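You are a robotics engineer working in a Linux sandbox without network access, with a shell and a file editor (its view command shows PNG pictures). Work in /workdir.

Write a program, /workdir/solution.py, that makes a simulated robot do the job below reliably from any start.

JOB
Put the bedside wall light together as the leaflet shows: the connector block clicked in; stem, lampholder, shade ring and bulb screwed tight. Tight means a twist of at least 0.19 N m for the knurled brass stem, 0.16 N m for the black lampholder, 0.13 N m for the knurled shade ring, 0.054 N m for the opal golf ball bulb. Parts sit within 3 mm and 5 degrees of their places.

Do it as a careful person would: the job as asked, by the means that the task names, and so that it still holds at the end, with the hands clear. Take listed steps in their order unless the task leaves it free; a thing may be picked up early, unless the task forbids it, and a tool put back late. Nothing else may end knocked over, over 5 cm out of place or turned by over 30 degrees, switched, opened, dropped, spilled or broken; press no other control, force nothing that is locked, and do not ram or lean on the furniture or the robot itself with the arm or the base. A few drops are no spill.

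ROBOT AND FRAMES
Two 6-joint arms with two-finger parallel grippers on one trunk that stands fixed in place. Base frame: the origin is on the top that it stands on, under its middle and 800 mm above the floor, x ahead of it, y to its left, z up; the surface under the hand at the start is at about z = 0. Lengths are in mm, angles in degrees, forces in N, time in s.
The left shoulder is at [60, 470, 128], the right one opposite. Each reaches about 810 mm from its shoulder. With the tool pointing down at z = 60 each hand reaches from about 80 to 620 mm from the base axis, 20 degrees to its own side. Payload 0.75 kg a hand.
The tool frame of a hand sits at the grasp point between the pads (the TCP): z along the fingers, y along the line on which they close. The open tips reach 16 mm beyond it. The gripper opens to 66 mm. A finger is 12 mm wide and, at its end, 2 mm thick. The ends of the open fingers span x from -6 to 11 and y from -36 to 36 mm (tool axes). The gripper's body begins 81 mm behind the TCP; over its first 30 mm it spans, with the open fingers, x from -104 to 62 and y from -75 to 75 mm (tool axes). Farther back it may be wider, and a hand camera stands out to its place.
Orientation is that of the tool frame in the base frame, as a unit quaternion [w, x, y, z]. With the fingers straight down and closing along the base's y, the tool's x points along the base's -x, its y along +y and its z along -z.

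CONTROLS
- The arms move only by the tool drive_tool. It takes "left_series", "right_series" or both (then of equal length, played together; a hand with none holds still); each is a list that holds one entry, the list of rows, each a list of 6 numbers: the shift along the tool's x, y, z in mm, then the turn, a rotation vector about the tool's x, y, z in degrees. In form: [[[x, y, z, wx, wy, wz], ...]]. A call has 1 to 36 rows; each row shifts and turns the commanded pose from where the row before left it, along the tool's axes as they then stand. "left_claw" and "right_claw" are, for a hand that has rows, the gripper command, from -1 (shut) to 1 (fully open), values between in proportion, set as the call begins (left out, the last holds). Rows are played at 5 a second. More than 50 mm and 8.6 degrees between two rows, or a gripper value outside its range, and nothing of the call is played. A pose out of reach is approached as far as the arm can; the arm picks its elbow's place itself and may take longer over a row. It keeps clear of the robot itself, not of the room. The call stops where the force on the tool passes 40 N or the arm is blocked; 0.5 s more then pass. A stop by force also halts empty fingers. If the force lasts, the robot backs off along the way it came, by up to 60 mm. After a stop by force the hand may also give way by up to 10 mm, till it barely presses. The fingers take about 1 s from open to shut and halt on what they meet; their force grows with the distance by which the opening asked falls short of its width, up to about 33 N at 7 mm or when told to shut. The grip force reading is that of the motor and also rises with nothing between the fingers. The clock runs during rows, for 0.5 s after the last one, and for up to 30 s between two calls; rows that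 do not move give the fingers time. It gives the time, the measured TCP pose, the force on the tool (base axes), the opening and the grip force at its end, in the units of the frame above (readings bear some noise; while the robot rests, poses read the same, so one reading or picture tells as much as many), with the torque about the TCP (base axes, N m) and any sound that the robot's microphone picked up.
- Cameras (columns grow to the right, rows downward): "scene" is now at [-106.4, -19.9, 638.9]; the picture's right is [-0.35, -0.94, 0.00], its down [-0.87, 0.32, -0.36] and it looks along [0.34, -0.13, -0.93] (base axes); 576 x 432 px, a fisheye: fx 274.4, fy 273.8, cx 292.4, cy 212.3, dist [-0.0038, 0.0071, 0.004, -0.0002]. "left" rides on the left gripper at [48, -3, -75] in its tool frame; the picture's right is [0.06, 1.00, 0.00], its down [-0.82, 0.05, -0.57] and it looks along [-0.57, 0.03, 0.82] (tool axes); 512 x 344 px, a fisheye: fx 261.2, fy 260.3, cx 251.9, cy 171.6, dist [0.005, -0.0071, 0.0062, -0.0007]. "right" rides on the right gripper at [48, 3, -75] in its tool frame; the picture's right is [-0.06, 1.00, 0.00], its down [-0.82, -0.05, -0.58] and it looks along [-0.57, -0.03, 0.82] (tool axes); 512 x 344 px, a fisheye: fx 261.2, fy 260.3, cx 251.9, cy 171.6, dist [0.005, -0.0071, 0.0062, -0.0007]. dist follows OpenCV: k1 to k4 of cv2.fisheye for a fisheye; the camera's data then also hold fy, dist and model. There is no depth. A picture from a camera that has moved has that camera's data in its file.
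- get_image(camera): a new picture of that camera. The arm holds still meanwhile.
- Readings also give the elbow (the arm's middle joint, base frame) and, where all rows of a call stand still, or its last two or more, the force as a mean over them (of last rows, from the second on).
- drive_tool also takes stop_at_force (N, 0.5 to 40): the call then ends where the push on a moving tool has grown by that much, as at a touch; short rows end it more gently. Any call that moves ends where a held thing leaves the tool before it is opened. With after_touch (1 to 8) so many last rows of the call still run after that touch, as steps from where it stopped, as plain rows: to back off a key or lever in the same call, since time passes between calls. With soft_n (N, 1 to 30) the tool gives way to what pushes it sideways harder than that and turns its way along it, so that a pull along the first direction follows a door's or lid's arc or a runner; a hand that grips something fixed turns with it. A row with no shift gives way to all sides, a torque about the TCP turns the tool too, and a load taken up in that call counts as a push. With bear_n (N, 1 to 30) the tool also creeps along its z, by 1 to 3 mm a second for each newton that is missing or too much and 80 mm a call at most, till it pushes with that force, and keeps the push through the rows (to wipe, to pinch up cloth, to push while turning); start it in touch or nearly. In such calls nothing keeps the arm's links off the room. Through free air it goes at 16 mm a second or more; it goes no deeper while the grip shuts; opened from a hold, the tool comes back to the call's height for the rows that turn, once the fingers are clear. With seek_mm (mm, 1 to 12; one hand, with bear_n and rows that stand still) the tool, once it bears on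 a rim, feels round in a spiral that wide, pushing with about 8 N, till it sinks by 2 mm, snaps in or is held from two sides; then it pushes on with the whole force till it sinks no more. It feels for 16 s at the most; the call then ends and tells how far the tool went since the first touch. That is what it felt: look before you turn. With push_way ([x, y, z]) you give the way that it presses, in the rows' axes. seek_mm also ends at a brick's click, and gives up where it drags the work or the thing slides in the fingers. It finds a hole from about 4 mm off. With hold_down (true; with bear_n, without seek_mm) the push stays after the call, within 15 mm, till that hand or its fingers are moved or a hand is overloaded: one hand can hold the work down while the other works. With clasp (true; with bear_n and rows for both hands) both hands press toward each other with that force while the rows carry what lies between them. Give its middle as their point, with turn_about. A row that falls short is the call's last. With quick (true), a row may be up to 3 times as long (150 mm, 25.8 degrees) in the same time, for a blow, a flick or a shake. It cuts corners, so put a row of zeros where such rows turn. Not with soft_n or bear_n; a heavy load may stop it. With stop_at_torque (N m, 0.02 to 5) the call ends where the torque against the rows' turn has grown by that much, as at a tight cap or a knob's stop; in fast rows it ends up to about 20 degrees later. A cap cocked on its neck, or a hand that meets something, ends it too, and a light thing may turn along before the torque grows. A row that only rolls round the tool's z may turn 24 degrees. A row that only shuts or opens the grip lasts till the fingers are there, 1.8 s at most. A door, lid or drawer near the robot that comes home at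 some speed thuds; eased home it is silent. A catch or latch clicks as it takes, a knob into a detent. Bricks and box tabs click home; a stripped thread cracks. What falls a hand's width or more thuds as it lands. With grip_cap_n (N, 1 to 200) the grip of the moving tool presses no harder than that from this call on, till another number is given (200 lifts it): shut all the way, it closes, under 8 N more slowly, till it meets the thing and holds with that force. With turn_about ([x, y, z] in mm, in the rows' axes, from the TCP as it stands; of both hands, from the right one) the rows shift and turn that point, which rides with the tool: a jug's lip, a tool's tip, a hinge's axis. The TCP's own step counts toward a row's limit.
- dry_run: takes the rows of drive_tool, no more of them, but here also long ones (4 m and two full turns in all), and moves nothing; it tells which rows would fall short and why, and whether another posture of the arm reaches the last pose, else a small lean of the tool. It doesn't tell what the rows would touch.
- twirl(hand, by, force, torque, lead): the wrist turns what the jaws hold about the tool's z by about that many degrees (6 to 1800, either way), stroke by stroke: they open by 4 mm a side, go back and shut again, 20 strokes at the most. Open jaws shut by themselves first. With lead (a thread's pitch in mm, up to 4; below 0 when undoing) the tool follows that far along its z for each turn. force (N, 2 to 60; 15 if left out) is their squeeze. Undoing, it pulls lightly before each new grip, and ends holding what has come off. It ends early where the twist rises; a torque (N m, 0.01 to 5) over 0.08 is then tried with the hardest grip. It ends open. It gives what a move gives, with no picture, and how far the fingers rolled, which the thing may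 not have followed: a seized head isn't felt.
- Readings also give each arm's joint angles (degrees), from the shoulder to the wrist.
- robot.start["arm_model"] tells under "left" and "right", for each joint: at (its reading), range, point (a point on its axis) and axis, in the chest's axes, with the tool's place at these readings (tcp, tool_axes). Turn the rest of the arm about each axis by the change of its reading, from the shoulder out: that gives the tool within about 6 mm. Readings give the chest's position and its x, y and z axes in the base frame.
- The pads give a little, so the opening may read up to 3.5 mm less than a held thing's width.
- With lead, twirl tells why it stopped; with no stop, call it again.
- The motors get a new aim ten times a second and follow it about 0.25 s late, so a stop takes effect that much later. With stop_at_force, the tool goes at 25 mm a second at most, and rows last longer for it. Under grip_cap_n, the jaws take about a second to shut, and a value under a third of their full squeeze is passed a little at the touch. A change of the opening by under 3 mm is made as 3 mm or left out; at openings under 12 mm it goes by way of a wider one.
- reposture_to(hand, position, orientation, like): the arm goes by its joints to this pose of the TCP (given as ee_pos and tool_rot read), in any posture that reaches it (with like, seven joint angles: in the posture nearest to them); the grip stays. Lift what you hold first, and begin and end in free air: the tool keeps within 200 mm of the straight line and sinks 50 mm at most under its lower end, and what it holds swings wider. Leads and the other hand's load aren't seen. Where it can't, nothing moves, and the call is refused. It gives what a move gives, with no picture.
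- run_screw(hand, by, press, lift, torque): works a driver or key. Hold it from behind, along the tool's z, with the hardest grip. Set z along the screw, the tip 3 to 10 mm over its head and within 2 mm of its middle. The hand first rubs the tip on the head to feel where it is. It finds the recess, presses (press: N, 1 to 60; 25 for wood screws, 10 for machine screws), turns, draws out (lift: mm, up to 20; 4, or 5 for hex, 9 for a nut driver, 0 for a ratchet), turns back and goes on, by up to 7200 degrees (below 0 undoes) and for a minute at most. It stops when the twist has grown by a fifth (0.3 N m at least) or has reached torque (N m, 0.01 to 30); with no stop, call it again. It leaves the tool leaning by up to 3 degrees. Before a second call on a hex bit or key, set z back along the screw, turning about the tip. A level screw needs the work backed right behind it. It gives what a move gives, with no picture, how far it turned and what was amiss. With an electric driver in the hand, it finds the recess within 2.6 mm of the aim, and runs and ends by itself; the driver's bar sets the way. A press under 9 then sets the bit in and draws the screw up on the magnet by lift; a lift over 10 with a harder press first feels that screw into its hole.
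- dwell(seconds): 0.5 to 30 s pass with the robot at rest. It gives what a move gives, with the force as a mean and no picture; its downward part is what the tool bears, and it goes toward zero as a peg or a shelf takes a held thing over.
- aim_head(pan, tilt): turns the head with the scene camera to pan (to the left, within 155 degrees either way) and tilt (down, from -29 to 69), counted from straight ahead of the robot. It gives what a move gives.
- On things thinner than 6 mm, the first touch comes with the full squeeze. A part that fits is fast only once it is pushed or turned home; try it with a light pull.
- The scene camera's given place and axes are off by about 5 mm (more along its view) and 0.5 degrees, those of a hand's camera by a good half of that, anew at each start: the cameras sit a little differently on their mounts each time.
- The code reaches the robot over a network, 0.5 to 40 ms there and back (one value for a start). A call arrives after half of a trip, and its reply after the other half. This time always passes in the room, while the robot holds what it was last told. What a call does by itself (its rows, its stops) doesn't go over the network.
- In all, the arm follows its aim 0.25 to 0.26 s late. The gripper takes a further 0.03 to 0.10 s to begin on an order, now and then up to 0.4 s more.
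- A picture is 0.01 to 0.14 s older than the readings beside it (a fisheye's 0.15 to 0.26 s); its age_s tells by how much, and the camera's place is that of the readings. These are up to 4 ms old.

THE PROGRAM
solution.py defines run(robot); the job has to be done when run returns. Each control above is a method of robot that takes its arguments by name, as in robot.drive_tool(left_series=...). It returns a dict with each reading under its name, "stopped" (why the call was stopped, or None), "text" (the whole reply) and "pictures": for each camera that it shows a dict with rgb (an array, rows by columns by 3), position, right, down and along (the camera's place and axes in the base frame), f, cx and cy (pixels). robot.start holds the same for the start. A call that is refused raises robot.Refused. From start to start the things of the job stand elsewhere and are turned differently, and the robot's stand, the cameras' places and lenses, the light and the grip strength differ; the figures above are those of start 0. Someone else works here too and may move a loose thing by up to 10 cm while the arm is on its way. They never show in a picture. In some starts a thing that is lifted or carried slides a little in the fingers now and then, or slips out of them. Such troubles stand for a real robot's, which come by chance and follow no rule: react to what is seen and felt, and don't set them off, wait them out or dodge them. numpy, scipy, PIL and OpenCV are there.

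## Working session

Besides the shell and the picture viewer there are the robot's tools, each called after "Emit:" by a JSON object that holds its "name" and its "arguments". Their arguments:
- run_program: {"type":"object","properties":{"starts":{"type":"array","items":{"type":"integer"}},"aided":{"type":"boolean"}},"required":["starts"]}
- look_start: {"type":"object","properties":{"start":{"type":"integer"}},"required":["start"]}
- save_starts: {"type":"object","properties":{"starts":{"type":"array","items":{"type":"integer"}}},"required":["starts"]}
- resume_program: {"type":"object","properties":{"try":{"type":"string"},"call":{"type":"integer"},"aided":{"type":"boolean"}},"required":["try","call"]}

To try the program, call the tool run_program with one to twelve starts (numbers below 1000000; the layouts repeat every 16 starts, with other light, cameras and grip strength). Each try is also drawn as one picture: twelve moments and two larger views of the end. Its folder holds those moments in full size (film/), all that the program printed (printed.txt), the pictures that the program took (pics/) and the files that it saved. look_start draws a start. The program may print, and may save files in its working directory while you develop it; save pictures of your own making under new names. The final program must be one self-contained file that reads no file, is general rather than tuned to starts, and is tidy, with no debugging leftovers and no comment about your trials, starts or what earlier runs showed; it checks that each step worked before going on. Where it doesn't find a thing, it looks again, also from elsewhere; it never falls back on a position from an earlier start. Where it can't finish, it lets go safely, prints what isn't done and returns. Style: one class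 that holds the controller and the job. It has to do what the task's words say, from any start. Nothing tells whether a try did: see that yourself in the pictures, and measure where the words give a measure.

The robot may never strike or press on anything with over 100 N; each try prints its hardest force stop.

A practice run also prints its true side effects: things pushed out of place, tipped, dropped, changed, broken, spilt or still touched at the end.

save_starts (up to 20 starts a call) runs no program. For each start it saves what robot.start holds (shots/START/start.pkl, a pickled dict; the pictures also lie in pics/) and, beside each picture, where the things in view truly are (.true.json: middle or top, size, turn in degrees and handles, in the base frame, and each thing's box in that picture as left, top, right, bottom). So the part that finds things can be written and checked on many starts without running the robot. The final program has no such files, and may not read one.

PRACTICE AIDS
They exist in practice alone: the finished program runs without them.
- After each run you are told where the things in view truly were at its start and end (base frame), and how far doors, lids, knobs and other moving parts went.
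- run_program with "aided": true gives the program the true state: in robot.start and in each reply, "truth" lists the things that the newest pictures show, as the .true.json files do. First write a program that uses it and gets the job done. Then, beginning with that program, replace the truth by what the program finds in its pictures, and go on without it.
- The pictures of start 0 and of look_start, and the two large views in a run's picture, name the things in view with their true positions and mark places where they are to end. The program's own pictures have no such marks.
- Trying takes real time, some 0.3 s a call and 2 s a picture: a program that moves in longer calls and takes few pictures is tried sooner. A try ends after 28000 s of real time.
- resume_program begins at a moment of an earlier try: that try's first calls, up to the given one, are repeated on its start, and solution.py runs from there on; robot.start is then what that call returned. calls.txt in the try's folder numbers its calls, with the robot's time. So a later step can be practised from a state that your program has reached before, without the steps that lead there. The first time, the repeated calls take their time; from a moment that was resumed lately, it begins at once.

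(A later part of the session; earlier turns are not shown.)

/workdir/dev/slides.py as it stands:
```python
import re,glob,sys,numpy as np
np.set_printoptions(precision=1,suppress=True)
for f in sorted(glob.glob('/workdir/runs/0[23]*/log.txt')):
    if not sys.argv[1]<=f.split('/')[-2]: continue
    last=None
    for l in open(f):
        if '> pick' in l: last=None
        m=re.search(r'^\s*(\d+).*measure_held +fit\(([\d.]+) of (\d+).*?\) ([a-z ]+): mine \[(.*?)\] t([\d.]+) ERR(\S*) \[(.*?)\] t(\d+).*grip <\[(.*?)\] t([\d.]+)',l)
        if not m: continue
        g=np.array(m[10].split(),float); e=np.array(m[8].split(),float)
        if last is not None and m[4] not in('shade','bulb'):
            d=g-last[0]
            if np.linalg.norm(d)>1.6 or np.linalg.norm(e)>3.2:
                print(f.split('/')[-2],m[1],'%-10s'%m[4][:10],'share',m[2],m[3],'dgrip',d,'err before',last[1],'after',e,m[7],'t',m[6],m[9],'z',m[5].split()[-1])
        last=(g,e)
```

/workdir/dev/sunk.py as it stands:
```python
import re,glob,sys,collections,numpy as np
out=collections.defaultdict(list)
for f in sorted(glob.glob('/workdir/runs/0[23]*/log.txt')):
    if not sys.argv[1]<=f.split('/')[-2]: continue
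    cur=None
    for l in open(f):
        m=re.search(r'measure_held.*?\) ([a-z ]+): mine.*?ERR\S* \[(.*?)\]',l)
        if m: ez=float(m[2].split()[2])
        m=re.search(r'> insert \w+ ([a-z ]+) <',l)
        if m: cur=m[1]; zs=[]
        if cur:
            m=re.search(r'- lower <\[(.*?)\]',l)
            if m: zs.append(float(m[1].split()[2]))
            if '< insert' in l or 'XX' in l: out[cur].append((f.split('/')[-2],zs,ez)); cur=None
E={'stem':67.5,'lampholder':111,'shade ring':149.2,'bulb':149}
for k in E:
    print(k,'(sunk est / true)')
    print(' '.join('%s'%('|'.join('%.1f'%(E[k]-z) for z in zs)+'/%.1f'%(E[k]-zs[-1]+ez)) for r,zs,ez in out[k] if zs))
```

Emit:
{"name": "run_program", "arguments": {"starts": [106,107,108,109,110,112,113,114,115,116], "aided": true}}

```text
start 106: the program ran to its end; ended at 1365 s after 633 calls; force stops 0; side effects: none; picture: runs/039_start106/film.png
truly, at the start (base frame, mm): brass wall light cover middle [245.0, 200.0, 25.0], turned -90.0 degrees; brass lampholder cup middle [354.0, -29.0, 20.0], turned 3.0 degrees; enamel dish shade middle [305.0, -205.0, 25.0], turned -90.0 degrees; lever connector block middle [171.0, 110.0, 19.0], turned -10.0 degrees; knurled brass stem middle [180.0, 275.0, 24.0], turned 3.0 degrees; black lampholder middle [371.0, 69.0, 31.0], turned -60.0 degrees; knurled shade ring middle [145.0, -155.0, 19.0], turned -40.0 degrees; opal golf ball bulb middle [364.0, -356.0, 30.0], turned -81.0 degrees; drill driver chuck middle [337.0, 410.0, 208.0], turned to -0.0 degrees (shut 0.0, open 360.0); drill driver direction switch middle [462.0, 406.0, 175.0], slid to 0.0 (shut 0.0, open 8.0); oak wall light pattress middle [260.0, -10.0, 40.0], turned -90.0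 degrees; drill driver middle [445.0, 410.0, 144.0], turned 90.0 degrees; bedside wall light leaflet middle [525.0, 6.0, 133.0], turned -90.0 degrees; wall kit board middle [260.0, -10.0, 14.0], turned -90.0 degrees; laser level switch middle [540.0, 300.0, 88.0], turned to -8.0 degrees (shut -8.0, open 8.0); laser level middle [529.0, 300.0, 43.0], turned -90.0 degrees
truly, at the end (base frame, mm): brass wall light cover middle [261.0, -10.0, 43.0], turned 90.0 degrees; enamel dish shade middle [262.0, -9.0, 132.0], turned 96.0 degrees; knurled brass stem middle [261.0, -9.0, 83.0], turned -172.0 degrees; black lampholder middle [261.0, -9.0, 124.0], turned -147.0 degrees; knurled shade ring middle [261.0, -9.0, 129.0], turned 91.0 degrees; opal golf ball bulb middle [261.0, -9.0, 169.0], turned 37.0 degrees; drill driver chuck middle [337.0, 410.0, 208.0], turned to -0.0 degrees (shut 0.0, open 360.0); oak wall light pattress middle [261.0, -9.0, 40.0], turned -90.0 degrees; glue gun switch middle [250.0, -620.0, 149.0], turned to -8.0 degrees (shut -8.0, open 8.0); wall kit board middle [260.0, -10.0, 14.0], turned -90.0 degrees
truly, parts that move: drill driver chuck turns from 0 (shut) to 360 (open) degrees: -0 at the start, -0 to -0 on the way, -0 at the end; drill driver direction switch slides from 0 (shut) to 8 (open) mm: 0 at the start, 0 to 0 on the way, 0 at the end; laser level switch turns from -8 (shut) to 8 (open) degrees: -8 at the start, -8 to -8 on the way, -8 at the end; arbor press ram slides from 0 (shut) to 40 (open) mm: -0 at the start, -0 to -0 on the way, -0 at the end; drill driver battery release button slides from 0 (shut) to 4 (open) mm: -0 at the start, -0 to -0 on the way, -0 at the end; glue gun switch turns from -8 (shut) to 8 (open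) degrees: -8 at the start, -8 to -8 on the way, -8 at the end; fluted dowel slides from 0 (shut) to 25 (open) mm: 0 at the start, 0 to 0 on the way, 0 at the end; arbor press lever turns from 0 (shut) to 100 (open) degrees: -0 at the start, -0 to -0 on the way, -0 at the end
connector block: fitted
brass cover: it has been moved
brass cover: fitted
stem: fitted
cup: fitted
lampholder: fitted
shade: fitted
shade ring: fitted
bulb: fitted
The wall light is put together.

start 107: the program ran to its end; ended at 1348 s after 612 calls; force stops 0; side effects: none; picture: runs/039_start107/film.png
truly, at the start (base frame, mm): brass wall light cover middle [307.0, 212.0, 25.0], turned 83.0 degrees; brass lampholder cup middle [428.0, 205.0, 20.0], turned 93.0 degrees; enamel dish shade middle [355.0, -155.0, 25.0], turned -90.0 degrees; lever connector block middle [289.0, 307.0, 19.0], turned -2.0 degrees; knurled brass stem middle [227.0, 140.0, 24.0], turned 46.0 degrees; black lampholder middle [392.0, 289.0, 31.0], turned -126.0 degrees; knurled shade ring middle [243.0, -88.0, 19.0], turned -76.0 degrees; opal golf ball bulb middle [321.0, -312.0, 30.0], turned -91.0 degrees; drill driver chuck middle [387.0, 460.0, 208.0], turned to -0.0 degrees (shut 0.0, open 360.0); drill driver trigger middle [482.0, 460.0, 160.0], slid to -0.0 (shut 0.0, open 8.0); oak wall light pattress middle [310.0, 40.0, 40.0], turned -90.0 degrees; drill driver direction switch middle [512.0, 456.0, 175.0], slid to 0.0 (shut 0.0, open 8.0); arbor press ram middle [525.0, -280.0, 190.0], slid to -0.0 (shut 0.0, open 40.0); drill driver middle [495.0, 460.0, 144.0], turned 90.0 degrees; wall kit board middle [310.0, 40.0, 14.0], turned -90.0 degrees; laser level switch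 middle [590.0, 350.0, 88.0], turned to -8.0 degrees (shut -8.0, open 8.0)
truly, at the end (base frame, mm): brass wall light cover middle [308.0, 41.0, 43.0], turned 90.0 degrees; enamel dish shade middle [308.0, 41.0, 132.0], turned -94.0 degrees; knurled brass stem middle [309.0, 41.0, 83.0], turned -20.0 degrees; black lampholder middle [309.0, 41.0, 124.0], turned -20.0 degrees; knurled shade ring middle [309.0, 41.0, 129.0], turned 169.0 degrees; opal golf ball bulb middle [309.0, 41.0, 169.0], turned -160.0 degrees; glue gun switch middle [300.0, -570.0, 149.0], turned to -8.0 degrees (shut -8.0, open 8.0); drill driver chuck middle [387.0, 460.0, 208.0], turned to -0.0 degrees (shut 0.0, open 360.0); glue gun middle [286.0, -546.0, 73.0], turned -150.0 degrees; oak wall light pattress middle [309.0, 41.0, 40.0], turned -90.0 degrees; wall kit board middle [310.0, 40.0, 14.0], turned -90.0 degrees
truly, parts that move: drill driver chuck turns from 0 (shut) to 360 (open) degrees: -0 at the start, -0 to -0 on the way, -0 at the end; drill driver trigger slides from 0 (shut) to 8 (open) mm: -0 at the start, -0 to -0 on the way, -0 at the end; drill driver direction switch slides from 0 (shut) to 8 (open) mm: 0 at the start, 0 to 0 on the way, 0 at the end; arbor press ram slides from 0 (shut) to 40 (open) mm: -0 at the start, -0 to -0 on the way, -0 at the end; laser level switch turns from -8 (shut) to 8 (open) degrees: -8 at the start, -8 to -8 on the way, -8 at the end; fluted dowel slides from 0 (shut) to 25 (open) mm: 0 at the start, 0 to 0 on the way, 0 at the end; glue gun switch turns from -8 (shut) to 8 (open) degrees: -8 at the start, -8 to -8 on the way, -8 at the end; glue gun trigger slides from 0 (shut) to 12 (open) mm: -0 at the start, -0 to -0 on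 the way, -0 at the end
connector block: fitted
brass cover: fitted
stem: it slipped out of the fingers
stem: fitted
cup: fitted
lampholder: fitted
shade: fitted
shade ring: fitted
bulb: fitted
The wall light is put together.

start 108: the program ran to its end; ended at 1312 s after 611 calls; force stops 0; side effects: none; picture: runs/039_start108/film.png
truly, at the start (base frame, mm): brass wall light cover middle [365.0, 42.0, 25.0], turned -83.0 degrees; brass lampholder cup middle [225.0, 176.0, 20.0], turned 83.0 degrees; enamel dish shade middle [288.0, -191.0, 25.0], turned 86.0 degrees; lever connector block middle [164.0, 19.0, 19.0], turned -169.0 degrees; knurled brass stem middle [171.0, 279.0, 25.0], turned -9.0 degrees; black lampholder middle [366.0, 241.0, 31.0], turned -54.0 degrees; knurled shade ring middle [129.0, -145.0, 19.0], turned 144.0 degrees; opal golf ball bulb middle [391.0, -322.0, 29.0], turned -73.0 degrees; arbor press ram middle [475.0, -330.0, 190.0], slid to -0.0 (shut 0.0, open 40.0); oak wall light pattress middle [260.0, -10.0, 40.0], turned -90.0 degrees; drill driver chuck middle [337.0, 410.0, 208.0], turned to -0.0 degrees (shut 0.0, open 360.0); wall kit board middle [260.0, -10.0, 14.0], turned -90.0 degrees; dowel joint block middle [475.0, -330.0, 50.0], turned -90.0 degrees; bedside wall light leaflet middle [535.0, 15.0, 133.0], turned -88.0 degrees; drill driver trigger middle [432.0, 410.0, 160.0], slid to -0.0 (shut 0.0, open 8.0); drill driver direction switch middle [462.0, 406.0, 175.0], slid to 0.0 (shut 0.0, open 8.0)
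truly, at the end (base frame, mm): brass wall light cover middle [261.0, -9.0, 43.0], turned -90.0 degrees; enamel dish shade middle [262.0, -9.0, 132.0], turned -72.0 degrees; knurled brass stem middle [261.0, -9.0, 83.0], turned -61.0 degrees; black lampholder middle [261.0, -9.0, 124.0], turned -70.0 degrees; knurled shade ring middle [261.0, -9.0, 129.0], turned -65.0 degrees; opal golf ball bulb middle [261.0, -9.0, 169.0], turned -103.0 degrees; drill driver chuck middle [337.0, 410.0, 208.0], turned to -0.0 degrees (shut 0.0, open 360.0); glue gun switch middle [250.0, -620.0, 149.0], turned to -8.0 degrees (shut -8.0, open 8.0); oak wall light pattress middle [261.0, -9.0, 40.0], turned -90.0 degrees; wall kit board middle [260.0, -10.0, 14.0], turned -90.0 degrees; drill driver trigger middle [432.0, 410.0, 160.0], slid to -0.0 (shut 0.0, open 8.0); glue gun middle [236.0, -596.0, 73.0], turned -150.0 degrees
truly, parts that move: arbor press ram slides from 0 (shut) to 40 (open) mm: -0 at the start, -0 to -0 on the way, -0 at the end; drill driver chuck turns from 0 (shut) to 360 (open) degrees: -0 at the start, -0 to -0 on the way, -0 at the end; drill driver trigger slides from 0 (shut) to 8 (open) mm: -0 at the start, -0 to -0 on the way, -0 at the end; drill driver direction switch slides from 0 (shut) to 8 (open) mm: 0 at the start, 0 to 0 on the way, 0 at the end; drill driver battery release button slides from 0 (shut) to 4 (open) mm: -0 at the start, -0 to -0 on the way, -0 at the end; glue gun switch turns from -8 (shut) to 8 (open) degrees: -8 at the start, -8 to -8 on the way, -8 at the end; arbor press lever turns from 0 (shut) to 100 (open) degrees: -0 at the start, -0 to -0 on the way, -0 at the end; laser level switch turns from -8 (shut) to 8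 (open) degrees: -8 at the start, -8 to -8 on the way, -8 at the end
connector block: fitted
brass cover: fitted
stem: fitted
cup: it slipped out of the fingers
cup: fitted
lampholder: fitted
shade: fitted
shade ring: fitted
bulb: fitted
The wall light is put together.

start 109: the program ran to its end; ended at 1239 s after 542 calls; force stops 0; side effects: none; picture: runs/039_start109/film.png
truly, at the start (base frame, mm): brass wall light cover middle [305.0, 283.0, 25.0], turned -114.0 degrees; brass lampholder cup middle [398.0, 99.0, 20.0], turned -118.0 degrees; enamel dish shade middle [355.0, -105.0, 25.0], turned -90.0 degrees; lever connector block middle [213.0, 373.0, 19.0], turned 156.0 degrees; knurled brass stem middle [221.0, 303.0, 25.0], turned 166.0 degrees; black lampholder middle [397.0, 276.0, 31.0], turned 143.0 degrees; knurled shade ring middle [216.0, 1.0, 19.0], turned -179.0 degrees; opal golf ball bulb middle [333.0, -413.0, 18.0], turned 149.0 degrees; spare battery release button middle [511.0, -525.0, 65.0], slid to -0.0 (shut 0.0, open 4.0); spare battery middle [570.0, -525.0, 77.0], turned -90.0 degrees; battery charger middle [570.0, -540.0, 25.0], turned -90.0 degrees; glue gun switch middle [300.0, -520.0, 149.0], turned to -8.0 degrees (shut -8.0, open 8.0); glue stick middle [346.0, -599.0, 125.0], turned -150.0 degrees; battery charger plug middle [550.0, -693.0, 140.0], turned 180.0 degrees; arbor press lever middle [575.0, -278.0, 308.0], turned to -0.0 degrees (shut 0.0, open 100.0); arbor press ram middle [525.0, -230.0, 190.0], slid to -0.0 (shut 0.0, open 40.0)
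truly, at the end (base frame, mm): brass wall light cover middle [310.0, 89.0, 43.0], turned -90.0 degrees; enamel dish shade middle [309.0, 90.0, 132.0], turned -52.0 degrees; knurled brass stem middle [309.0, 89.0, 83.0], turned -8.0 degrees; black lampholder middle [309.0, 89.0, 124.0], turned -37.0 degrees; knurled shade ring middle [309.0, 89.0, 129.0], turned 87.0 degrees; opal golf ball bulb middle [309.0, 89.0, 169.0], turned 42.0 degrees; glue gun switch middle [300.0, -520.0, 149.0], turned to -8.0 degrees (shut -8.0, open 8.0); glue gun trigger middle [291.0, -504.0, 85.0], slid to -0.0 (shut 0.0, open 12.0); glue gun middle [286.0, -496.0, 73.0], turned -150.0 degrees; oak wall light pattress middle [309.0, 89.0, 40.0], turned -90.0 degrees; wall kit board middle [310.0, 90.0, 14.0], turned -90.0 degrees
truly, parts that move: spare battery release button slides from 0 (shut) to 4 (open) mm: -0 at the start, -0 to -0 on the way, -0 at the end; glue gun switch turns from -8 (shut) to 8 (open) degrees: -8 at the start, -8 to -8 on the way, -8 at the end; arbor press lever turns from 0 (shut) to 100 (open) degrees: -0 at the start, -0 to -0 on the way, -0 at the end; arbor press ram slides from 0 (shut) to 40 (open) mm: -0 at the start, -0 to -0 on the way, -0 at the end; drill driver chuck turns from 0 (shut) to 360 (open) degrees: -0 at the start, -0 to -0 on the way, -0 at the end; fluted dowel slides from 0 (shut) to 25 (open) mm: 0 at the start, 0 to 0 on the way, 0 at the end; laser level switch turns from -8 (shut) to 8 (open) degrees: -8 at the start, -8 to -8 on the way, -8 at the end; drill driver battery release button slides from 0 (shut) to 4 (open) mm: -0 at the start, -0 to -0 on the way, -0 at the end
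connector block: fitted
brass cover: fitted
stem: fitted
cup: fitted
lampholder: fitted
shade: fitted
shade ring: fitted
bulb: fitted
The wall light is put together.

start 110: the program ran to its end; ended at 1316 s after 586 calls; force stops 0; side effects: none; picture: runs/039_start110/film.png
truly, at the start (base frame, mm): brass wall light cover middle [245.0, 200.0, 25.0], turned -90.0 degrees; brass lampholder cup middle [372.0, 142.0, 20.0], turned -96.0 degrees; enamel dish shade middle [305.0, -205.0, 25.0], turned -90.0 degrees; lever connector block middle [177.0, 239.0, 19.0], turned -23.0 degrees; knurled brass stem middle [168.0, 58.0, 25.0], turned -70.0 degrees; black lampholder middle [335.0, -47.0, 31.0], turned -175.0 degrees; knurled shade ring middle [153.0, -133.0, 19.0], turned 79.0 degrees; opal golf ball bulb middle [357.0, -367.0, 27.0], turned -152.0 degrees; arbor press lever middle [525.0, -378.0, 308.0], turned to -0.0 degrees (shut 0.0, open 100.0); arbor press ram middle [475.0, -330.0, 190.0], slid to -0.0 (shut 0.0, open 40.0); glue gun switch middle [250.0, -620.0, 149.0], turned to -8.0 degrees (shut -8.0, open 8.0); fluted dowel middle [475.0, -330.0, 82.0], slid to 0.0 (shut 0.0, open 25.0); spare battery release button middle [461.0, -625.0, 65.0], slid to -0.0 (shut 0.0, open 4.0); dowel joint block middle [475.0, -330.0, 50.0], turned -90.0 degrees; spare battery middle [520.0, -625.0, 77.0], turned -90.0 degrees; glue gun trigger middle [241.0, -604.0, 85.0], slid to -0.0 (shut 0.0, open 12.0)
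truly, at the end (base frame, mm): brass wall light cover middle [260.0, -10.0, 43.0], turned -90.0 degrees; enamel dish shade middle [261.0, -10.0, 132.0], turned 100.0 degrees; black lampholder middle [260.0, -9.0, 124.0], turned 54.0 degrees; knurled shade ring middle [260.0, -9.0, 129.0], turned -150.0 degrees; opal golf ball bulb middle [260.0, -9.0, 169.0], turned 46.0 degrees; drill driver chuck middle [337.0, 410.0, 208.0], turned to -0.0 degrees (shut 0.0, open 360.0); glue gun switch middle [250.0, -620.0, 149.0], turned to -8.0 degrees (shut -8.0, open 8.0); oak wall light pattress middle [260.0, -9.0, 40.0], turned -90.0 degrees; wall kit board middle [260.0, -10.0, 14.0], turned -90.0 degrees; glue gun middle [236.0, -596.0, 73.0], turned -150.0 degrees
truly, parts that move: arbor press lever turns from 0 (shut) to 100 (open) degrees: -0 at the start, -0 to -0 on the way, -0 at the end; arbor press ram slides from 0 (shut) to 40 (open) mm: -0 at the start, -0 to -0 on the way, -0 at the end; glue gun switch turns from -8 (shut) to 8 (open) degrees: -8 at the start, -8 to -8 on the way, -8 at the end; fluted dowel slides from 0 (shut) to 25 (open) mm: 0 at the start, 0 to 0 on the way, 0 at the end; spare battery release button slides from 0 (shut) to 4 (open) mm: -0 at the start, -0 to -0 on the way, -0 at the end; glue gun trigger slides from 0 (shut) to 12 (open) mm: -0 at the start, -0 to -0 on the way, -0 at the end; drill driver chuck turns from 0 (shut) to 360 (open) degrees: -0 at the start, -0 to -0 on the way, -0 at the end; drill driver trigger slides from 0 (shut) to 8 (open) mm: -0 at the start, -0 to -0 on the way, -0 at the end
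connector block: fitted
brass cover: fitted
stem: fitted
cup: fitted
lampholder: it has been moved
lampholder: fitted
shade: fitted
shade ring: fitted
bulb: fitted
The wall light is put together.

start 112: the program ran to its end; ended at 1582 s after 762 calls; force stops 0; side effects: none; picture: runs/039_start112/film.png
truly, at the start (base frame, mm): brass wall light cover middle [245.0, 200.0, 25.0], turned -90.0 degrees; brass lampholder cup middle [325.0, 123.0, 20.0], turned -23.0 degrees; enamel dish shade middle [305.0, -205.0, 25.0], turned -90.0 degrees; lever connector block middle [151.0, 187.0, 19.0], turned -117.0 degrees; knurled brass stem middle [154.0, 0.0, 25.0], turned -1.0 degrees; black lampholder middle [361.0, 205.0, 31.0], turned 139.0 degrees; knurled shade ring middle [261.0, -323.0, 19.0], turned -8.0 degrees; opal golf ball bulb middle [370.0, -323.0, 30.0], turned 170.0 degrees; bedside wall light leaflet middle [524.0, 12.0, 133.0], turned -90.0 degrees; oak wall light pattress middle [260.0, -10.0, 40.0], turned -90.0 degrees; arbor press ram middle [475.0, -330.0, 190.0], slid to -0.0 (shut 0.0, open 40.0); wall kit board middle [260.0, -10.0, 14.0], turned -90.0 degrees; arbor press lever middle [525.0, -378.0, 308.0], turned to -0.0 degrees (shut 0.0, open 100.0); fluted dowel middle [475.0, -330.0, 82.0], slid to 0.0 (shut 0.0, open 25.0); dowel joint block middle [475.0, -330.0, 50.0], turned -90.0 degrees; laser level switch middle [540.0, 300.0, 88.0], turned to -8.0 degrees (shut -8.0, open 8.0)
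truly, at the end (base frame, mm): brass wall light cover middle [259.0, -9.0, 43.0], turned -90.0 degrees; brass lampholder cup middle [259.0, -11.0, 104.0], turned -44.0 degrees; enamel dish shade middle [261.0, -10.0, 132.0], turned 106.0 degrees; knurled brass stem middle [260.0, -10.0, 83.0], turned -106.0 degrees; black lampholder middle [260.0, -10.0, 124.0], turned -41.0 degrees; knurled shade ring middle [260.0, -10.0, 129.0], turned 19.0 degrees; opal golf ball bulb middle [260.0, -10.0, 169.0], turned -22.0 degrees; drill driver chuck middle [337.0, 410.0, 208.0], turned to -0.0 degrees (shut 0.0, open 360.0); glue gun switch middle [250.0, -620.0, 149.0], turned to -8.0 degrees (shut -8.0, open 8.0); oak wall light pattress middle [260.0, -10.0, 40.0], turned -90.0 degrees; wall kit board middle [260.0, -10.0, 14.0], turned -90.0 degrees
truly, parts that move: arbor press ram slides from 0 (shut) to 40 (open) mm: -0 at the start, -0 to -0 on the way, -0 at the end; arbor press lever turns from 0 (shut) to 100 (open) degrees: -0 at the start, -0 to -0 on the way, -0 at the end; fluted dowel slides from 0 (shut) to 25 (open) mm: 0 at the start, 0 to 0 on the way, 0 at the end; laser level switch turns from -8 (shut) to 8 (open) degrees: -8 at the start, -8 to -8 on the way, -8 at the end; drill driver trigger slides from 0 (shut) to 8 (open) mm: -0 at the start, -0 to -0 on the way, -0 at the end; drill driver direction switch slides from 0 (shut) to 8 (open) mm: 0 at the start, 0 to 0 on the way, 0 at the end; glue gun switch turns from -8 (shut) to 8 (open) degrees: -8 at the start, -8 to -8 on the way, -8 at the end; glue gun trigger slides from 0 (shut) to 12 (open) mm: -0 at the start, -0 to -0 on the way, -0 at the end
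connector block: fitted
brass cover: fitted
stem: it slipped out of the fingers
stem: it has slid in the fingers
stem: fitted
cup: fitted
lampholder: fitted
shade: fitted
shade ring: fitted
bulb: fitted
The wall light is put together.

start 113: the program ran to its end; ended at 1341 s after 621 calls; force stops 0; side effects: none; picture: runs/039_start113/film.png
truly, at the start (base frame, mm): brass wall light cover middle [295.0, 150.0, 25.0], turned -90.0 degrees; brass lampholder cup middle [414.0, -69.0, 20.0], turned -148.0 degrees; enamel dish shade middle [355.0, -255.0, 25.0], turned -90.0 degrees; lever connector block middle [237.0, 212.0, 19.0], turned 155.0 degrees; knurled brass stem middle [236.0, 155.0, 25.0], turned 102.0 degrees; black lampholder middle [414.0, 156.0, 31.0], turned -85.0 degrees; knurled shade ring middle [228.0, -149.0, 19.0], turned -91.0 degrees; opal golf ball bulb middle [317.0, -378.0, 30.0], turned -152.0 degrees; arbor press ram middle [525.0, -380.0, 190.0], slid to -0.0 (shut 0.0, open 40.0); arbor press lever middle [575.0, -428.0, 308.0], turned to -0.0 degrees (shut 0.0, open 100.0); fluted dowel middle [525.0, -380.0, 82.0], slid to 0.0 (shut 0.0, open 25.0); glue gun switch middle [300.0, -670.0, 149.0], turned to -8.0 degrees (shut -8.0, open 8.0); dowel joint block middle [525.0, -380.0, 50.0], turned -90.0 degrees; glue gun trigger middle [291.0, -654.0, 85.0], slid to -0.0 (shut 0.0, open 12.0); drill driver chuck middle [387.0, 360.0, 208.0], turned to -0.0 degrees (shut 0.0, open 360.0); glue gun middle [286.0, -646.0, 73.0], turned -150.0 degrees
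truly, at the end (base frame, mm): brass wall light cover middle [311.0, -62.0, 43.0], turned 89.0 degrees; enamel dish shade middle [310.0, -60.0, 132.0], turned -53.0 degrees; knurled brass stem middle [310.0, -61.0, 83.0], turned 152.0 degrees; black lampholder middle [310.0, -61.0, 124.0], turned -50.0 degrees; knurled shade ring middle [310.0, -61.0, 129.0], turned -152.0 degrees; opal golf ball bulb middle [310.0, -61.0, 169.0], turned -137.0 degrees; drill driver chuck middle [387.0, 360.0, 208.0], turned to -0.0 degrees (shut 0.0, open 360.0); opened caulk cartridge middle [309.0, 447.0, 29.0], turned -94.0 degrees; oak wall light pattress middle [310.0, -61.0, 40.0], turned -91.0 degrees; wall kit board middle [310.0, -60.0, 14.0], turned -90.0 degrees
truly, parts that move: arbor press ram slides from 0 (shut) to 40 (open) mm: -0 at the start, -0 to -0 on the way, -0 at the end; arbor press lever turns from 0 (shut) to 100 (open) degrees: -0 at the start, -0 to -0 on the way, -0 at the end; fluted dowel slides from 0 (shut) to 25 (open) mm: 0 at the start, 0 to 0 on the way, 0 at the end; glue gun switch turns from -8 (shut) to 8 (open) degrees: -8 at the start, -8 to -8 on the way, -8 at the end; glue gun trigger slides from 0 (shut) to 12 (open) mm: -0 at the start, -0 to -0 on the way, -0 at the end; drill driver chuck turns from 0 (shut) to 360 (open) degrees: -0 at the start, -0 to -0 on the way, -0 at the end; laser level switch turns from -8 (shut) to 8 (open) degrees: -8 at the start, -8 to -8 on the way, -8 at the end; drill driver battery release button slides from 0 (shut) to 4 (open) mm: -0 at the start, -0 to -0 on the way, -0 at the end
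connector block: fitted
brass cover: fitted
stem: fitted
cup: fitted
lampholder: fitted
shade: fitted
shade ring: fitted
bulb: fitted
The wall light is put together.

start 114: the program ran to its end; ended at 1630 s after 771 calls; force stops 0; side effects: none; picture: runs/039_start114/film.png
truly, at the start (base frame, mm): brass wall light cover middle [295.0, 150.0, 25.0], turned -90.0 degrees; brass lampholder cup middle [398.0, 4.0, 20.0], turned -92.0 degrees; enamel dish shade middle [355.0, -255.0, 25.0], turned -90.0 degrees; lever connector block middle [211.0, -12.0, 19.0], turned 98.0 degrees; knurled brass stem middle [219.0, 193.0, 25.0], turned -166.0 degrees; black lampholder middle [425.0, 195.0, 31.0], turned 27.0 degrees; knurled shade ring middle [238.0, -213.0, 19.0], turned -166.0 degrees; opal golf ball bulb middle [411.0, -391.0, 30.0], turned 53.0 degrees; oak wall light pattress middle [310.0, -60.0, 40.0], turned -90.0 degrees; wall kit board middle [310.0, -60.0, 14.0], turned -90.0 degrees; arbor press ram middle [525.0, -380.0, 190.0], slid to -0.0 (shut 0.0, open 40.0); drill driver chuck middle [387.0, 360.0, 208.0], turned to -0.0 degrees (shut 0.0, open 360.0); bedside wall light leaflet middle [585.0, -57.0, 133.0], turned -88.0 degrees; arbor press lever middle [575.0, -428.0, 308.0], turned to -0.0 degrees (shut 0.0, open 100.0); drill driver trigger middle [482.0, 360.0, 160.0], slid to -0.0 (shut 0.0, open 8.0); dowel joint block middle [525.0, -380.0, 50.0], turned -90.0 degrees
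truly, at the end (base frame, mm): brass wall light cover middle [311.0, -58.0, 43.0], turned 90.0 degrees; brass lampholder cup middle [311.0, -60.0, 104.0], turned 159.0 degrees; enamel dish shade middle [311.0, -59.0, 132.0], turned -77.0 degrees; knurled brass stem middle [311.0, -59.0, 83.0], turned 95.0 degrees; black lampholder middle [311.0, -59.0, 124.0], turned 146.0 degrees; knurled shade ring middle [311.0, -59.0, 129.0], turned 66.0 degrees; opal golf ball bulb middle [311.0, -59.0, 169.0], turned -136.0 degrees; drill driver chuck middle [387.0, 360.0, 208.0], turned to -0.0 degrees (shut 0.0, open 360.0); oak wall light pattress middle [311.0, -59.0, 40.0], turned -90.0 degrees; wall kit board middle [310.0, -59.0, 14.0], turned -90.0 degrees
truly, parts that move: arbor press ram slides from 0 (shut) to 40 (open) mm: -0 at the start, -0 to -0 on the way, -0 at the end; drill driver chuck turns from 0 (shut) to 360 (open) degrees: -0 at the start, -0 to -0 on the way, -0 at the end; arbor press lever turns from 0 (shut) to 100 (open) degrees: -0 at the start, -0 to -0 on the way, -0 at the end; drill driver trigger slides from 0 (shut) to 8 (open) mm: -0 at the start, -0 to -0 on the way, -0 at the end; drill driver direction switch slides from 0 (shut) to 8 (open) mm: 0 at the start, 0 to 0 on the way, 0 at the end; drill driver battery release button slides from 0 (shut) to 4 (open) mm: -0 at the start, -0 to -0 on the way, -0 at the end; glue gun switch turns from -8 (shut) to 8 (open) degrees: -8 at the start, -8 to -8 on the way, -8 at the end; glue gun trigger slides from 0 (shut) to 12 (open) mm: -0 at the start, -0 to -0 on the way, -0 at the end
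connector block: fitted
brass cover: fitted
stem: it is no longer on its thread
stem: fitted
cup: fitted
lampholder: fitted
shade: it slipped out of the fingers
shade: fitted
shade ring: fitted
bulb: fitted
The wall light is put together.

start 115: the program ran to its end; ended at 1336 s after 614 calls; force stops 0; side effects: none; picture: runs/039_start115/film.png
truly, at the start (base frame, mm): brass wall light cover middle [257.0, 160.0, 25.0], turned 98.0 degrees; brass lampholder cup middle [335.0, 150.0, 20.0], turned -90.0 degrees; enamel dish shade middle [305.0, -205.0, 25.0], turned -90.0 degrees; lever connector block middle [172.0, 269.0, 19.0], turned -147.0 degrees; knurled brass stem middle [189.0, 205.0, 25.0], turned 11.0 degrees; black lampholder middle [357.0, 209.0, 31.0], turned -57.0 degrees; knurled shade ring middle [180.0, -170.0, 19.0], turned -90.0 degrees; opal golf ball bulb middle [395.0, -330.0, 35.0], turned 123.0 degrees; arbor press ram middle [475.0, -330.0, 190.0], slid to -0.0 (shut 0.0, open 40.0); drill driver chuck middle [337.0, 410.0, 208.0], turned to -0.0 degrees (shut 0.0, open 360.0); oak wall light pattress middle [260.0, -10.0, 40.0], turned -90.0 degrees; wall kit board middle [260.0, -10.0, 14.0], turned -90.0 degrees; bedside wall light leaflet middle [536.0, -14.0, 133.0], turned -92.0 degrees; drill driver trigger middle [432.0, 410.0, 160.0], slid to -0.0 (shut 0.0, open 8.0); dowel joint block middle [475.0, -330.0, 50.0], turned -90.0 degrees; drill driver direction switch middle [462.0, 406.0, 175.0], slid to 0.0 (shut 0.0, open 8.0)
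truly, at the end (base frame, mm): brass wall light cover middle [259.0, -12.0, 43.0], turned 90.0 degrees; brass lampholder cup middle [259.0, -12.0, 104.0], turned -69.0 degrees; enamel dish shade middle [259.0, -11.0, 132.0], turned 97.0 degrees; knurled brass stem middle [259.0, -11.0, 83.0], turned 12.0 degrees; black lampholder middle [259.0, -11.0, 124.0], turned -69.0 degrees; knurled shade ring middle [259.0, -11.0, 129.0], turned 21.0 degrees; opal golf ball bulb middle [259.0, -11.0, 169.0], turned 165.0 degrees; drill driver chuck middle [337.0, 410.0, 208.0], turned to -0.0 degrees (shut 0.0, open 360.0); glue gun switch middle [250.0, -620.0, 149.0], turned to -8.0 degrees (shut -8.0, open 8.0); glue gun trigger middle [241.0, -604.0, 85.0], slid to -0.0 (shut 0.0, open 12.0); oak wall light pattress middle [259.0, -11.0, 40.0], turned -90.0 degrees; wall kit board middle [260.0, -10.0, 14.0], turned -90.0 degrees; glue gun middle [236.0, -596.0, 73.0], turned -150.0 degrees
truly, parts that move: arbor press ram slides from 0 (shut) to 40 (open) mm: -0 at the start, -0 to -0 on the way, -0 at the end; drill driver chuck turns from 0 (shut) to 360 (open) degrees: -0 at the start, -0 to -0 on the way, -0 at the end; drill driver trigger slides from 0 (shut) to 8 (open) mm: -0 at the start, -0 to -0 on the way, -0 at the end; drill driver direction switch slides from 0 (shut) to 8 (open) mm: 0 at the start, 0 to 0 on the way, 0 at the end; glue gun switch turns from -8 (shut) to 8 (open) degrees: -8 at the start, -8 to -8 on the way, -8 at the end; drill driver battery release button slides from 0 (shut) to 4 (open) mm: -0 at the start, -0 to -0 on the way, -0 at the end; glue gun trigger slides from 0 (shut) to 12 (open) mm: -0 at the start, -0 to -0 on the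 way, -0 at the end; arbor press lever turns from 0 (shut) to 100 (open) degrees: -0 at the start, -0 to -0 on the way, -0 at the end
connector block: fitted
brass cover: fitted
stem: it has been moved
stem: fitted
cup: fitted
lampholder: fitted
shade: fitted
shade ring: fitted
bulb: fitted
The wall light is put together.

start 116: the program ran to its end; ended at 1329 s after 612 calls; force stops 0; side effects: none; picture: runs/039_start116/film.png
truly, at the start (base frame, mm): brass wall light cover middle [268.0, 207.0, 25.0], turned 162.0 degrees; brass lampholder cup middle [364.0, -47.0, 20.0], turned 162.0 degrees; enamel dish shade middle [305.0, -205.0, 25.0], turned -90.0 degrees; lever connector block middle [176.0, 15.0, 19.0], turned 170.0 degrees; knurled brass stem middle [175.0, 225.0, 40.0], turned -90.0 degrees; black lampholder middle [266.0, 98.0, 31.0], turned -25.0 degrees; knurled shade ring middle [143.0, -162.0, 19.0], turned 24.0 degrees; opal golf ball bulb middle [393.0, -331.0, 36.0], turned -165.0 degrees; oak wall light pattress middle [260.0, -10.0, 40.0], turned -90.0 degrees; wall kit board middle [260.0, -10.0, 14.0], turned -90.0 degrees; drill driver chuck middle [337.0, 410.0, 208.0], turned to -0.0 degrees (shut 0.0, open 360.0); bedside wall light leaflet middle [528.0, 4.0, 133.0], turned -87.0 degrees; arbor press ram middle [475.0, -330.0, 190.0], slid to -0.0 (shut 0.0, open 40.0); drill driver trigger middle [432.0, 410.0, 160.0], slid to -0.0 (shut 0.0, open 8.0); drill driver direction switch middle [462.0, 406.0, 175.0], slid to 0.0 (shut 0.0, open 8.0); drill driver middle [445.0, 410.0, 144.0], turned 90.0 degrees
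truly, at the end (base frame, mm): brass wall light cover middle [259.0, -11.0, 43.0], turned 90.0 degrees; enamel dish shade middle [259.0, -10.0, 132.0], turned 103.0 degrees; knurled brass stem middle [260.0, -10.0, 83.0], turned 54.0 degrees; black lampholder middle [260.0, -10.0, 124.0], turned 101.0 degrees; knurled shade ring middle [260.0, -10.0, 129.0], turned 146.0 degrees; opal golf ball bulb middle [260.0, -10.0, 169.0], turned -36.0 degrees; drill driver chuck middle [337.0, 410.0, 208.0], turned to -0.0 degrees (shut 0.0, open 360.0); oak wall light pattress middle [260.0, -10.0, 40.0], turned -90.0 degrees; wall kit board middle [260.0, -10.0, 14.0], turned -90.0 degrees; glue gun switch middle [250.0, -620.0, 149.0], turned to -8.0 degrees (shut -8.0, open 8.0); glue gun trigger middle [241.0, -604.0, 85.0], slid to -0.0 (shut 0.0, open 12.0); drill driver trigger middle [432.0, 410.0, 160.0], slid to -0.0 (shut 0.0, open 8.0)
truly, parts that move: drill driver chuck turns from 0 (shut) to 360 (open) degrees: -0 at the start, -0 to -0 on the way, -0 at the end; arbor press ram slides from 0 (shut) to 40 (open) mm: -0 at the start, -0 to -0 on the way, -0 at the end; drill driver trigger slides from 0 (shut) to 8 (open) mm: -0 at the start, -0 to -0 on the way, -0 at the end; drill driver direction switch slides from 0 (shut) to 8 (open) mm: 0 at the start, 0 to 0 on the way, 0 at the end; drill driver battery release button slides from 0 (shut) to 4 (open) mm: -0 at the start, -0 to -0 on the way, -0 at the end; fluted dowel slides from 0 (shut) to 25 (open) mm: 0 at the start, 0 to 0 on the way, 0 at the end; arbor press lever turns from 0 (shut) to 100 (open) degrees: -0 at the start, -0 to -0 on the way, -0 at the end; glue gun switch turns from -8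 (shut) to 8 (open) degrees: -8 at the start, -8 to -8 on the way, -8 at the end
connector block: fitted
brass cover: fitted
stem: fitted
cup: fitted
lampholder: fitted
shade: fitted
shade ring: fitted
bulb: fitted
The wall light is put together.
```

```bash
cd /workdir && grep -E "XX|!! " runs/039_*/log.txt | grep -v -E "torque grew|snap|click" | cut -c1-220; python3 dev/slides.py 039 | tail -40; python3 dev/sunk.py 039 | tail -60
```

```text
runs/039_start106/log.txt:  75  164   XX confirm it has been moved [l [-15.0 209.3  81.9] t0 r36 o65.8 F[ 0.4 -1.7  2.8] tw-0.05]
runs/039_start107/log.txt: 118  241    !! stopped in row 33 (left hand): the held thing left the tool; the commanded pose is now the measured one | None
runs/039_start107/log.txt: 118  249   XX carry it slipped out of the fingers [l [-115.5   75.2   71.7] t70 r-143 o8.4 F[0.6 0.4 1.0] tw0.00]
runs/039_start108/log.txt: 222  471   !! stopped in row 6 (left hand): the held thing left the tool; the commanded pose is now the measured one | None
runs/039_start108/log.txt: 222  473  XX pick it slipped out of the fingers
runs/039_start110/log.txt: 239  515   XX confirm it has been moved [r [ 78.8 -82.7  68.8] t40 r111 o66.1 F[2.0 1.7 3.7] tw0.06]
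runs/039_start112/log.txt: 143  289     !! stopped in row 7 (right hand): the held thing left the tool; the commanded pose is now the measured one | None
runs/039_start112/log.txt: 143  291    XX carry it slipped out of the fingers [r [-92.9 -65.3 124.0] t0 r-18 o0.0 F[ 0.2 -2.4 -1.4] tw-0.03]
runs/039_start112/log.txt: 200  404    XX measure_held it has slid in the fingers [r [-111.9  -80.0   73.8] t70 r144 foot [-104.2  -75.2   44.3] t0.3 o23.5 F[-1.2  0.2  1.2] tw0.03]
runs/039_start114/log.txt: 181  362    XX regrip it is no longer on its thread [r [ 0.2 -0.1 95.6] t0 r-165 o0.0 F[-2.6 -3.7  0.0] tw0.01]
runs/039_start114/log.txt: 535 1100     !! stopped in row 5 (right hand): the held thing left the tool; the commanded pose is now the measured one | None
runs/039_start114/log.txt: 535 1102    XX carry it slipped out of the fingers [r [  -0.1 -134.8  160.0] t58 r-141 o0.0 F[-0.5 -1.1  0.3] tw-0.00]
runs/039_start115/log.txt: 126  250   XX confirm it has been moved [l [-40.4 224.1  67.5] t40 r143 o66.0 F[-6.1  3.9  0.3] tw-0.01]
039_start106 128 stem       share 0.75 70 dgrip [ 1.7  0.2 -0.6] err before [-0.7  1.3  0. ] after [-0.7  1.2  0.5]  t 2.1 0 z 67.5
039_start106 280 lampholder share 0.90 82 dgrip [ 0.7  0.6 -1.5] err before [-1.5  1.4 -0.9] after [-0.3  0.4 -0.3]  t 103.1 102 z 64.7
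039_start106 329 lampholder share 0.74 43 dgrip [0.9 1.6 0.6] err before [ 0.2  1.1 -0.3] after [-0.8  1.3 -0.5]  t 0.8 1 z 150.5
039_start107 84 brass cove share 0.86 71 dgrip [ 0.5 -0.2  2.6] err before [0.6 0.5 0.2] after [0.4 1.2 1.2]  t 0.8 1 z 91.2
039_start107 252 lampholder share 0.88 37 dgrip [-6.8 -0.1  0.1] err before [1.5 1.1 0.7] after [ 1.6  0.8 -4.9]  t 7.7 1 z 60.1
039_start108 302 lampholder share 0.71 45 dgrip [-0.4  0.   3.9] err before [-2.  -0.6 -0.1] after [-1.1  0.4  0.1]  t 1.1 1 z 146.1
039_start110 259 lampholder share 0.96 31 dgrip [-1.6 -0.2  0.2] err before [-0.4  1.4 -0.1] after [-0.  0. -0.]  t 1.6 1 z 67.0
039_start112 204 stem       share 0.77 59 dgrip [ 2.5 -0.3  1.4] err before [-1.1 -0.5  0.2] after [0.1 0.2 1.3]  t 89.9 89 z 58.3
039_start112 368 lampholder share 0.84 85 dgrip [ 1.7 -0.8 -0.4] err before [-0.5  0.8  0.5] after [-0.7 -0.1  0.4]  t 0.8 1 z 66.4
039_start112 392 lampholder share 0.59 51 dgrip [2.8 0.5 7.8] err before [-0.7 -0.1 -0. ] after [ 0.3 -0.1  0.9]  t 3.7 4 z 144.9
039_start113 271 lampholder share 0.84 40 dgrip [-3.8  0.9  5.6] err before [-0.8  4.6 -1.8] after [ 1.6  2.5 -7.4]  t 1.0 13 z 64.6
039_start114 130 stem       share 0.85 67 dgrip [-1.8 -0.3 -0.1] err before [-2.9  0.  -1.9] after [1.2 1.8 3. ]  t 0.3 11 z 69.0
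039_start114 158 stem       share 0.26 62 dgrip [-0.3  0.3  6.7] err before [-1.2 -2.3 11.9] after [5.2 3.8 3.9]  t 5.8 24 z 100.9
039_start114 216 stem       share 0.96 43 dgrip [ 0.1 -0.4 -2.3] err before [-0.3 -1.2 -0.8] after [ 0.  -2.2  1.4]  t 96.3 95 z 55.4
039_start115 148 stem       share 0.60 69 dgrip [ 1.7  0.1 -0.7] err before [-0.3  0.7 -0.6] after [-1.3  0.2  0.3]  t 1.8 1 z 68.3
039_start115 299 lampholder share 0.65 83 dgrip [ 1.7  0.  -0.4] err before [-1.2  2.2 -0.3] after [-0.   0.4  0.1]  t 0.7 1 z 66.1
039_start116 129 stem       share 0.74 46 dgrip [-2.8  0.1  2.6] err before [0.9 1.9 0. ] after [-0.3  1.3 -2.2]  t 2.1 0 z 105.8
stem (sunk est / true)
0.8|5.0/3.2 5.3/5.8 4.6/4.1 4.7/5.4 5.1/5.2 3.8/3.2 3.8/3.4 1.3|4.7/8.6 4.4/4.8 4.0/2.5 4.5/2.3
lampholder (sunk est / true)
2.0/1.5 6.3/5.9 5.1/5.2 5.1/5.0 6.1/6.1 5.4/6.3 2.1/2.1 6.2/6.9 3.3/3.6 2.1/3.4
shade ring (sunk est / true)
4.8/4.2 4.1/3.7 5.1/4.6 4.5/3.4 0.8|0.5|2.3|6.8/6.5 0.2|0.3|2.8|2.9|2.2|3.9/3.7 4.8/4.0 3.7/3.3 1.7|6.0/5.3 3.9/2.3 4.6/4.8
bulb (sunk est / true)
4.9|9.3/9.4 1.3|9.0/9.6 3.4|8.7/9.5 5.3|8.6/9.3 2.3|8.0/9.1 2.5|8.5/8.9 4.8|8.6/9.3 2.8|8.3/9.0 2.4|8.0/8.5 1.5|6.4/7.4
```

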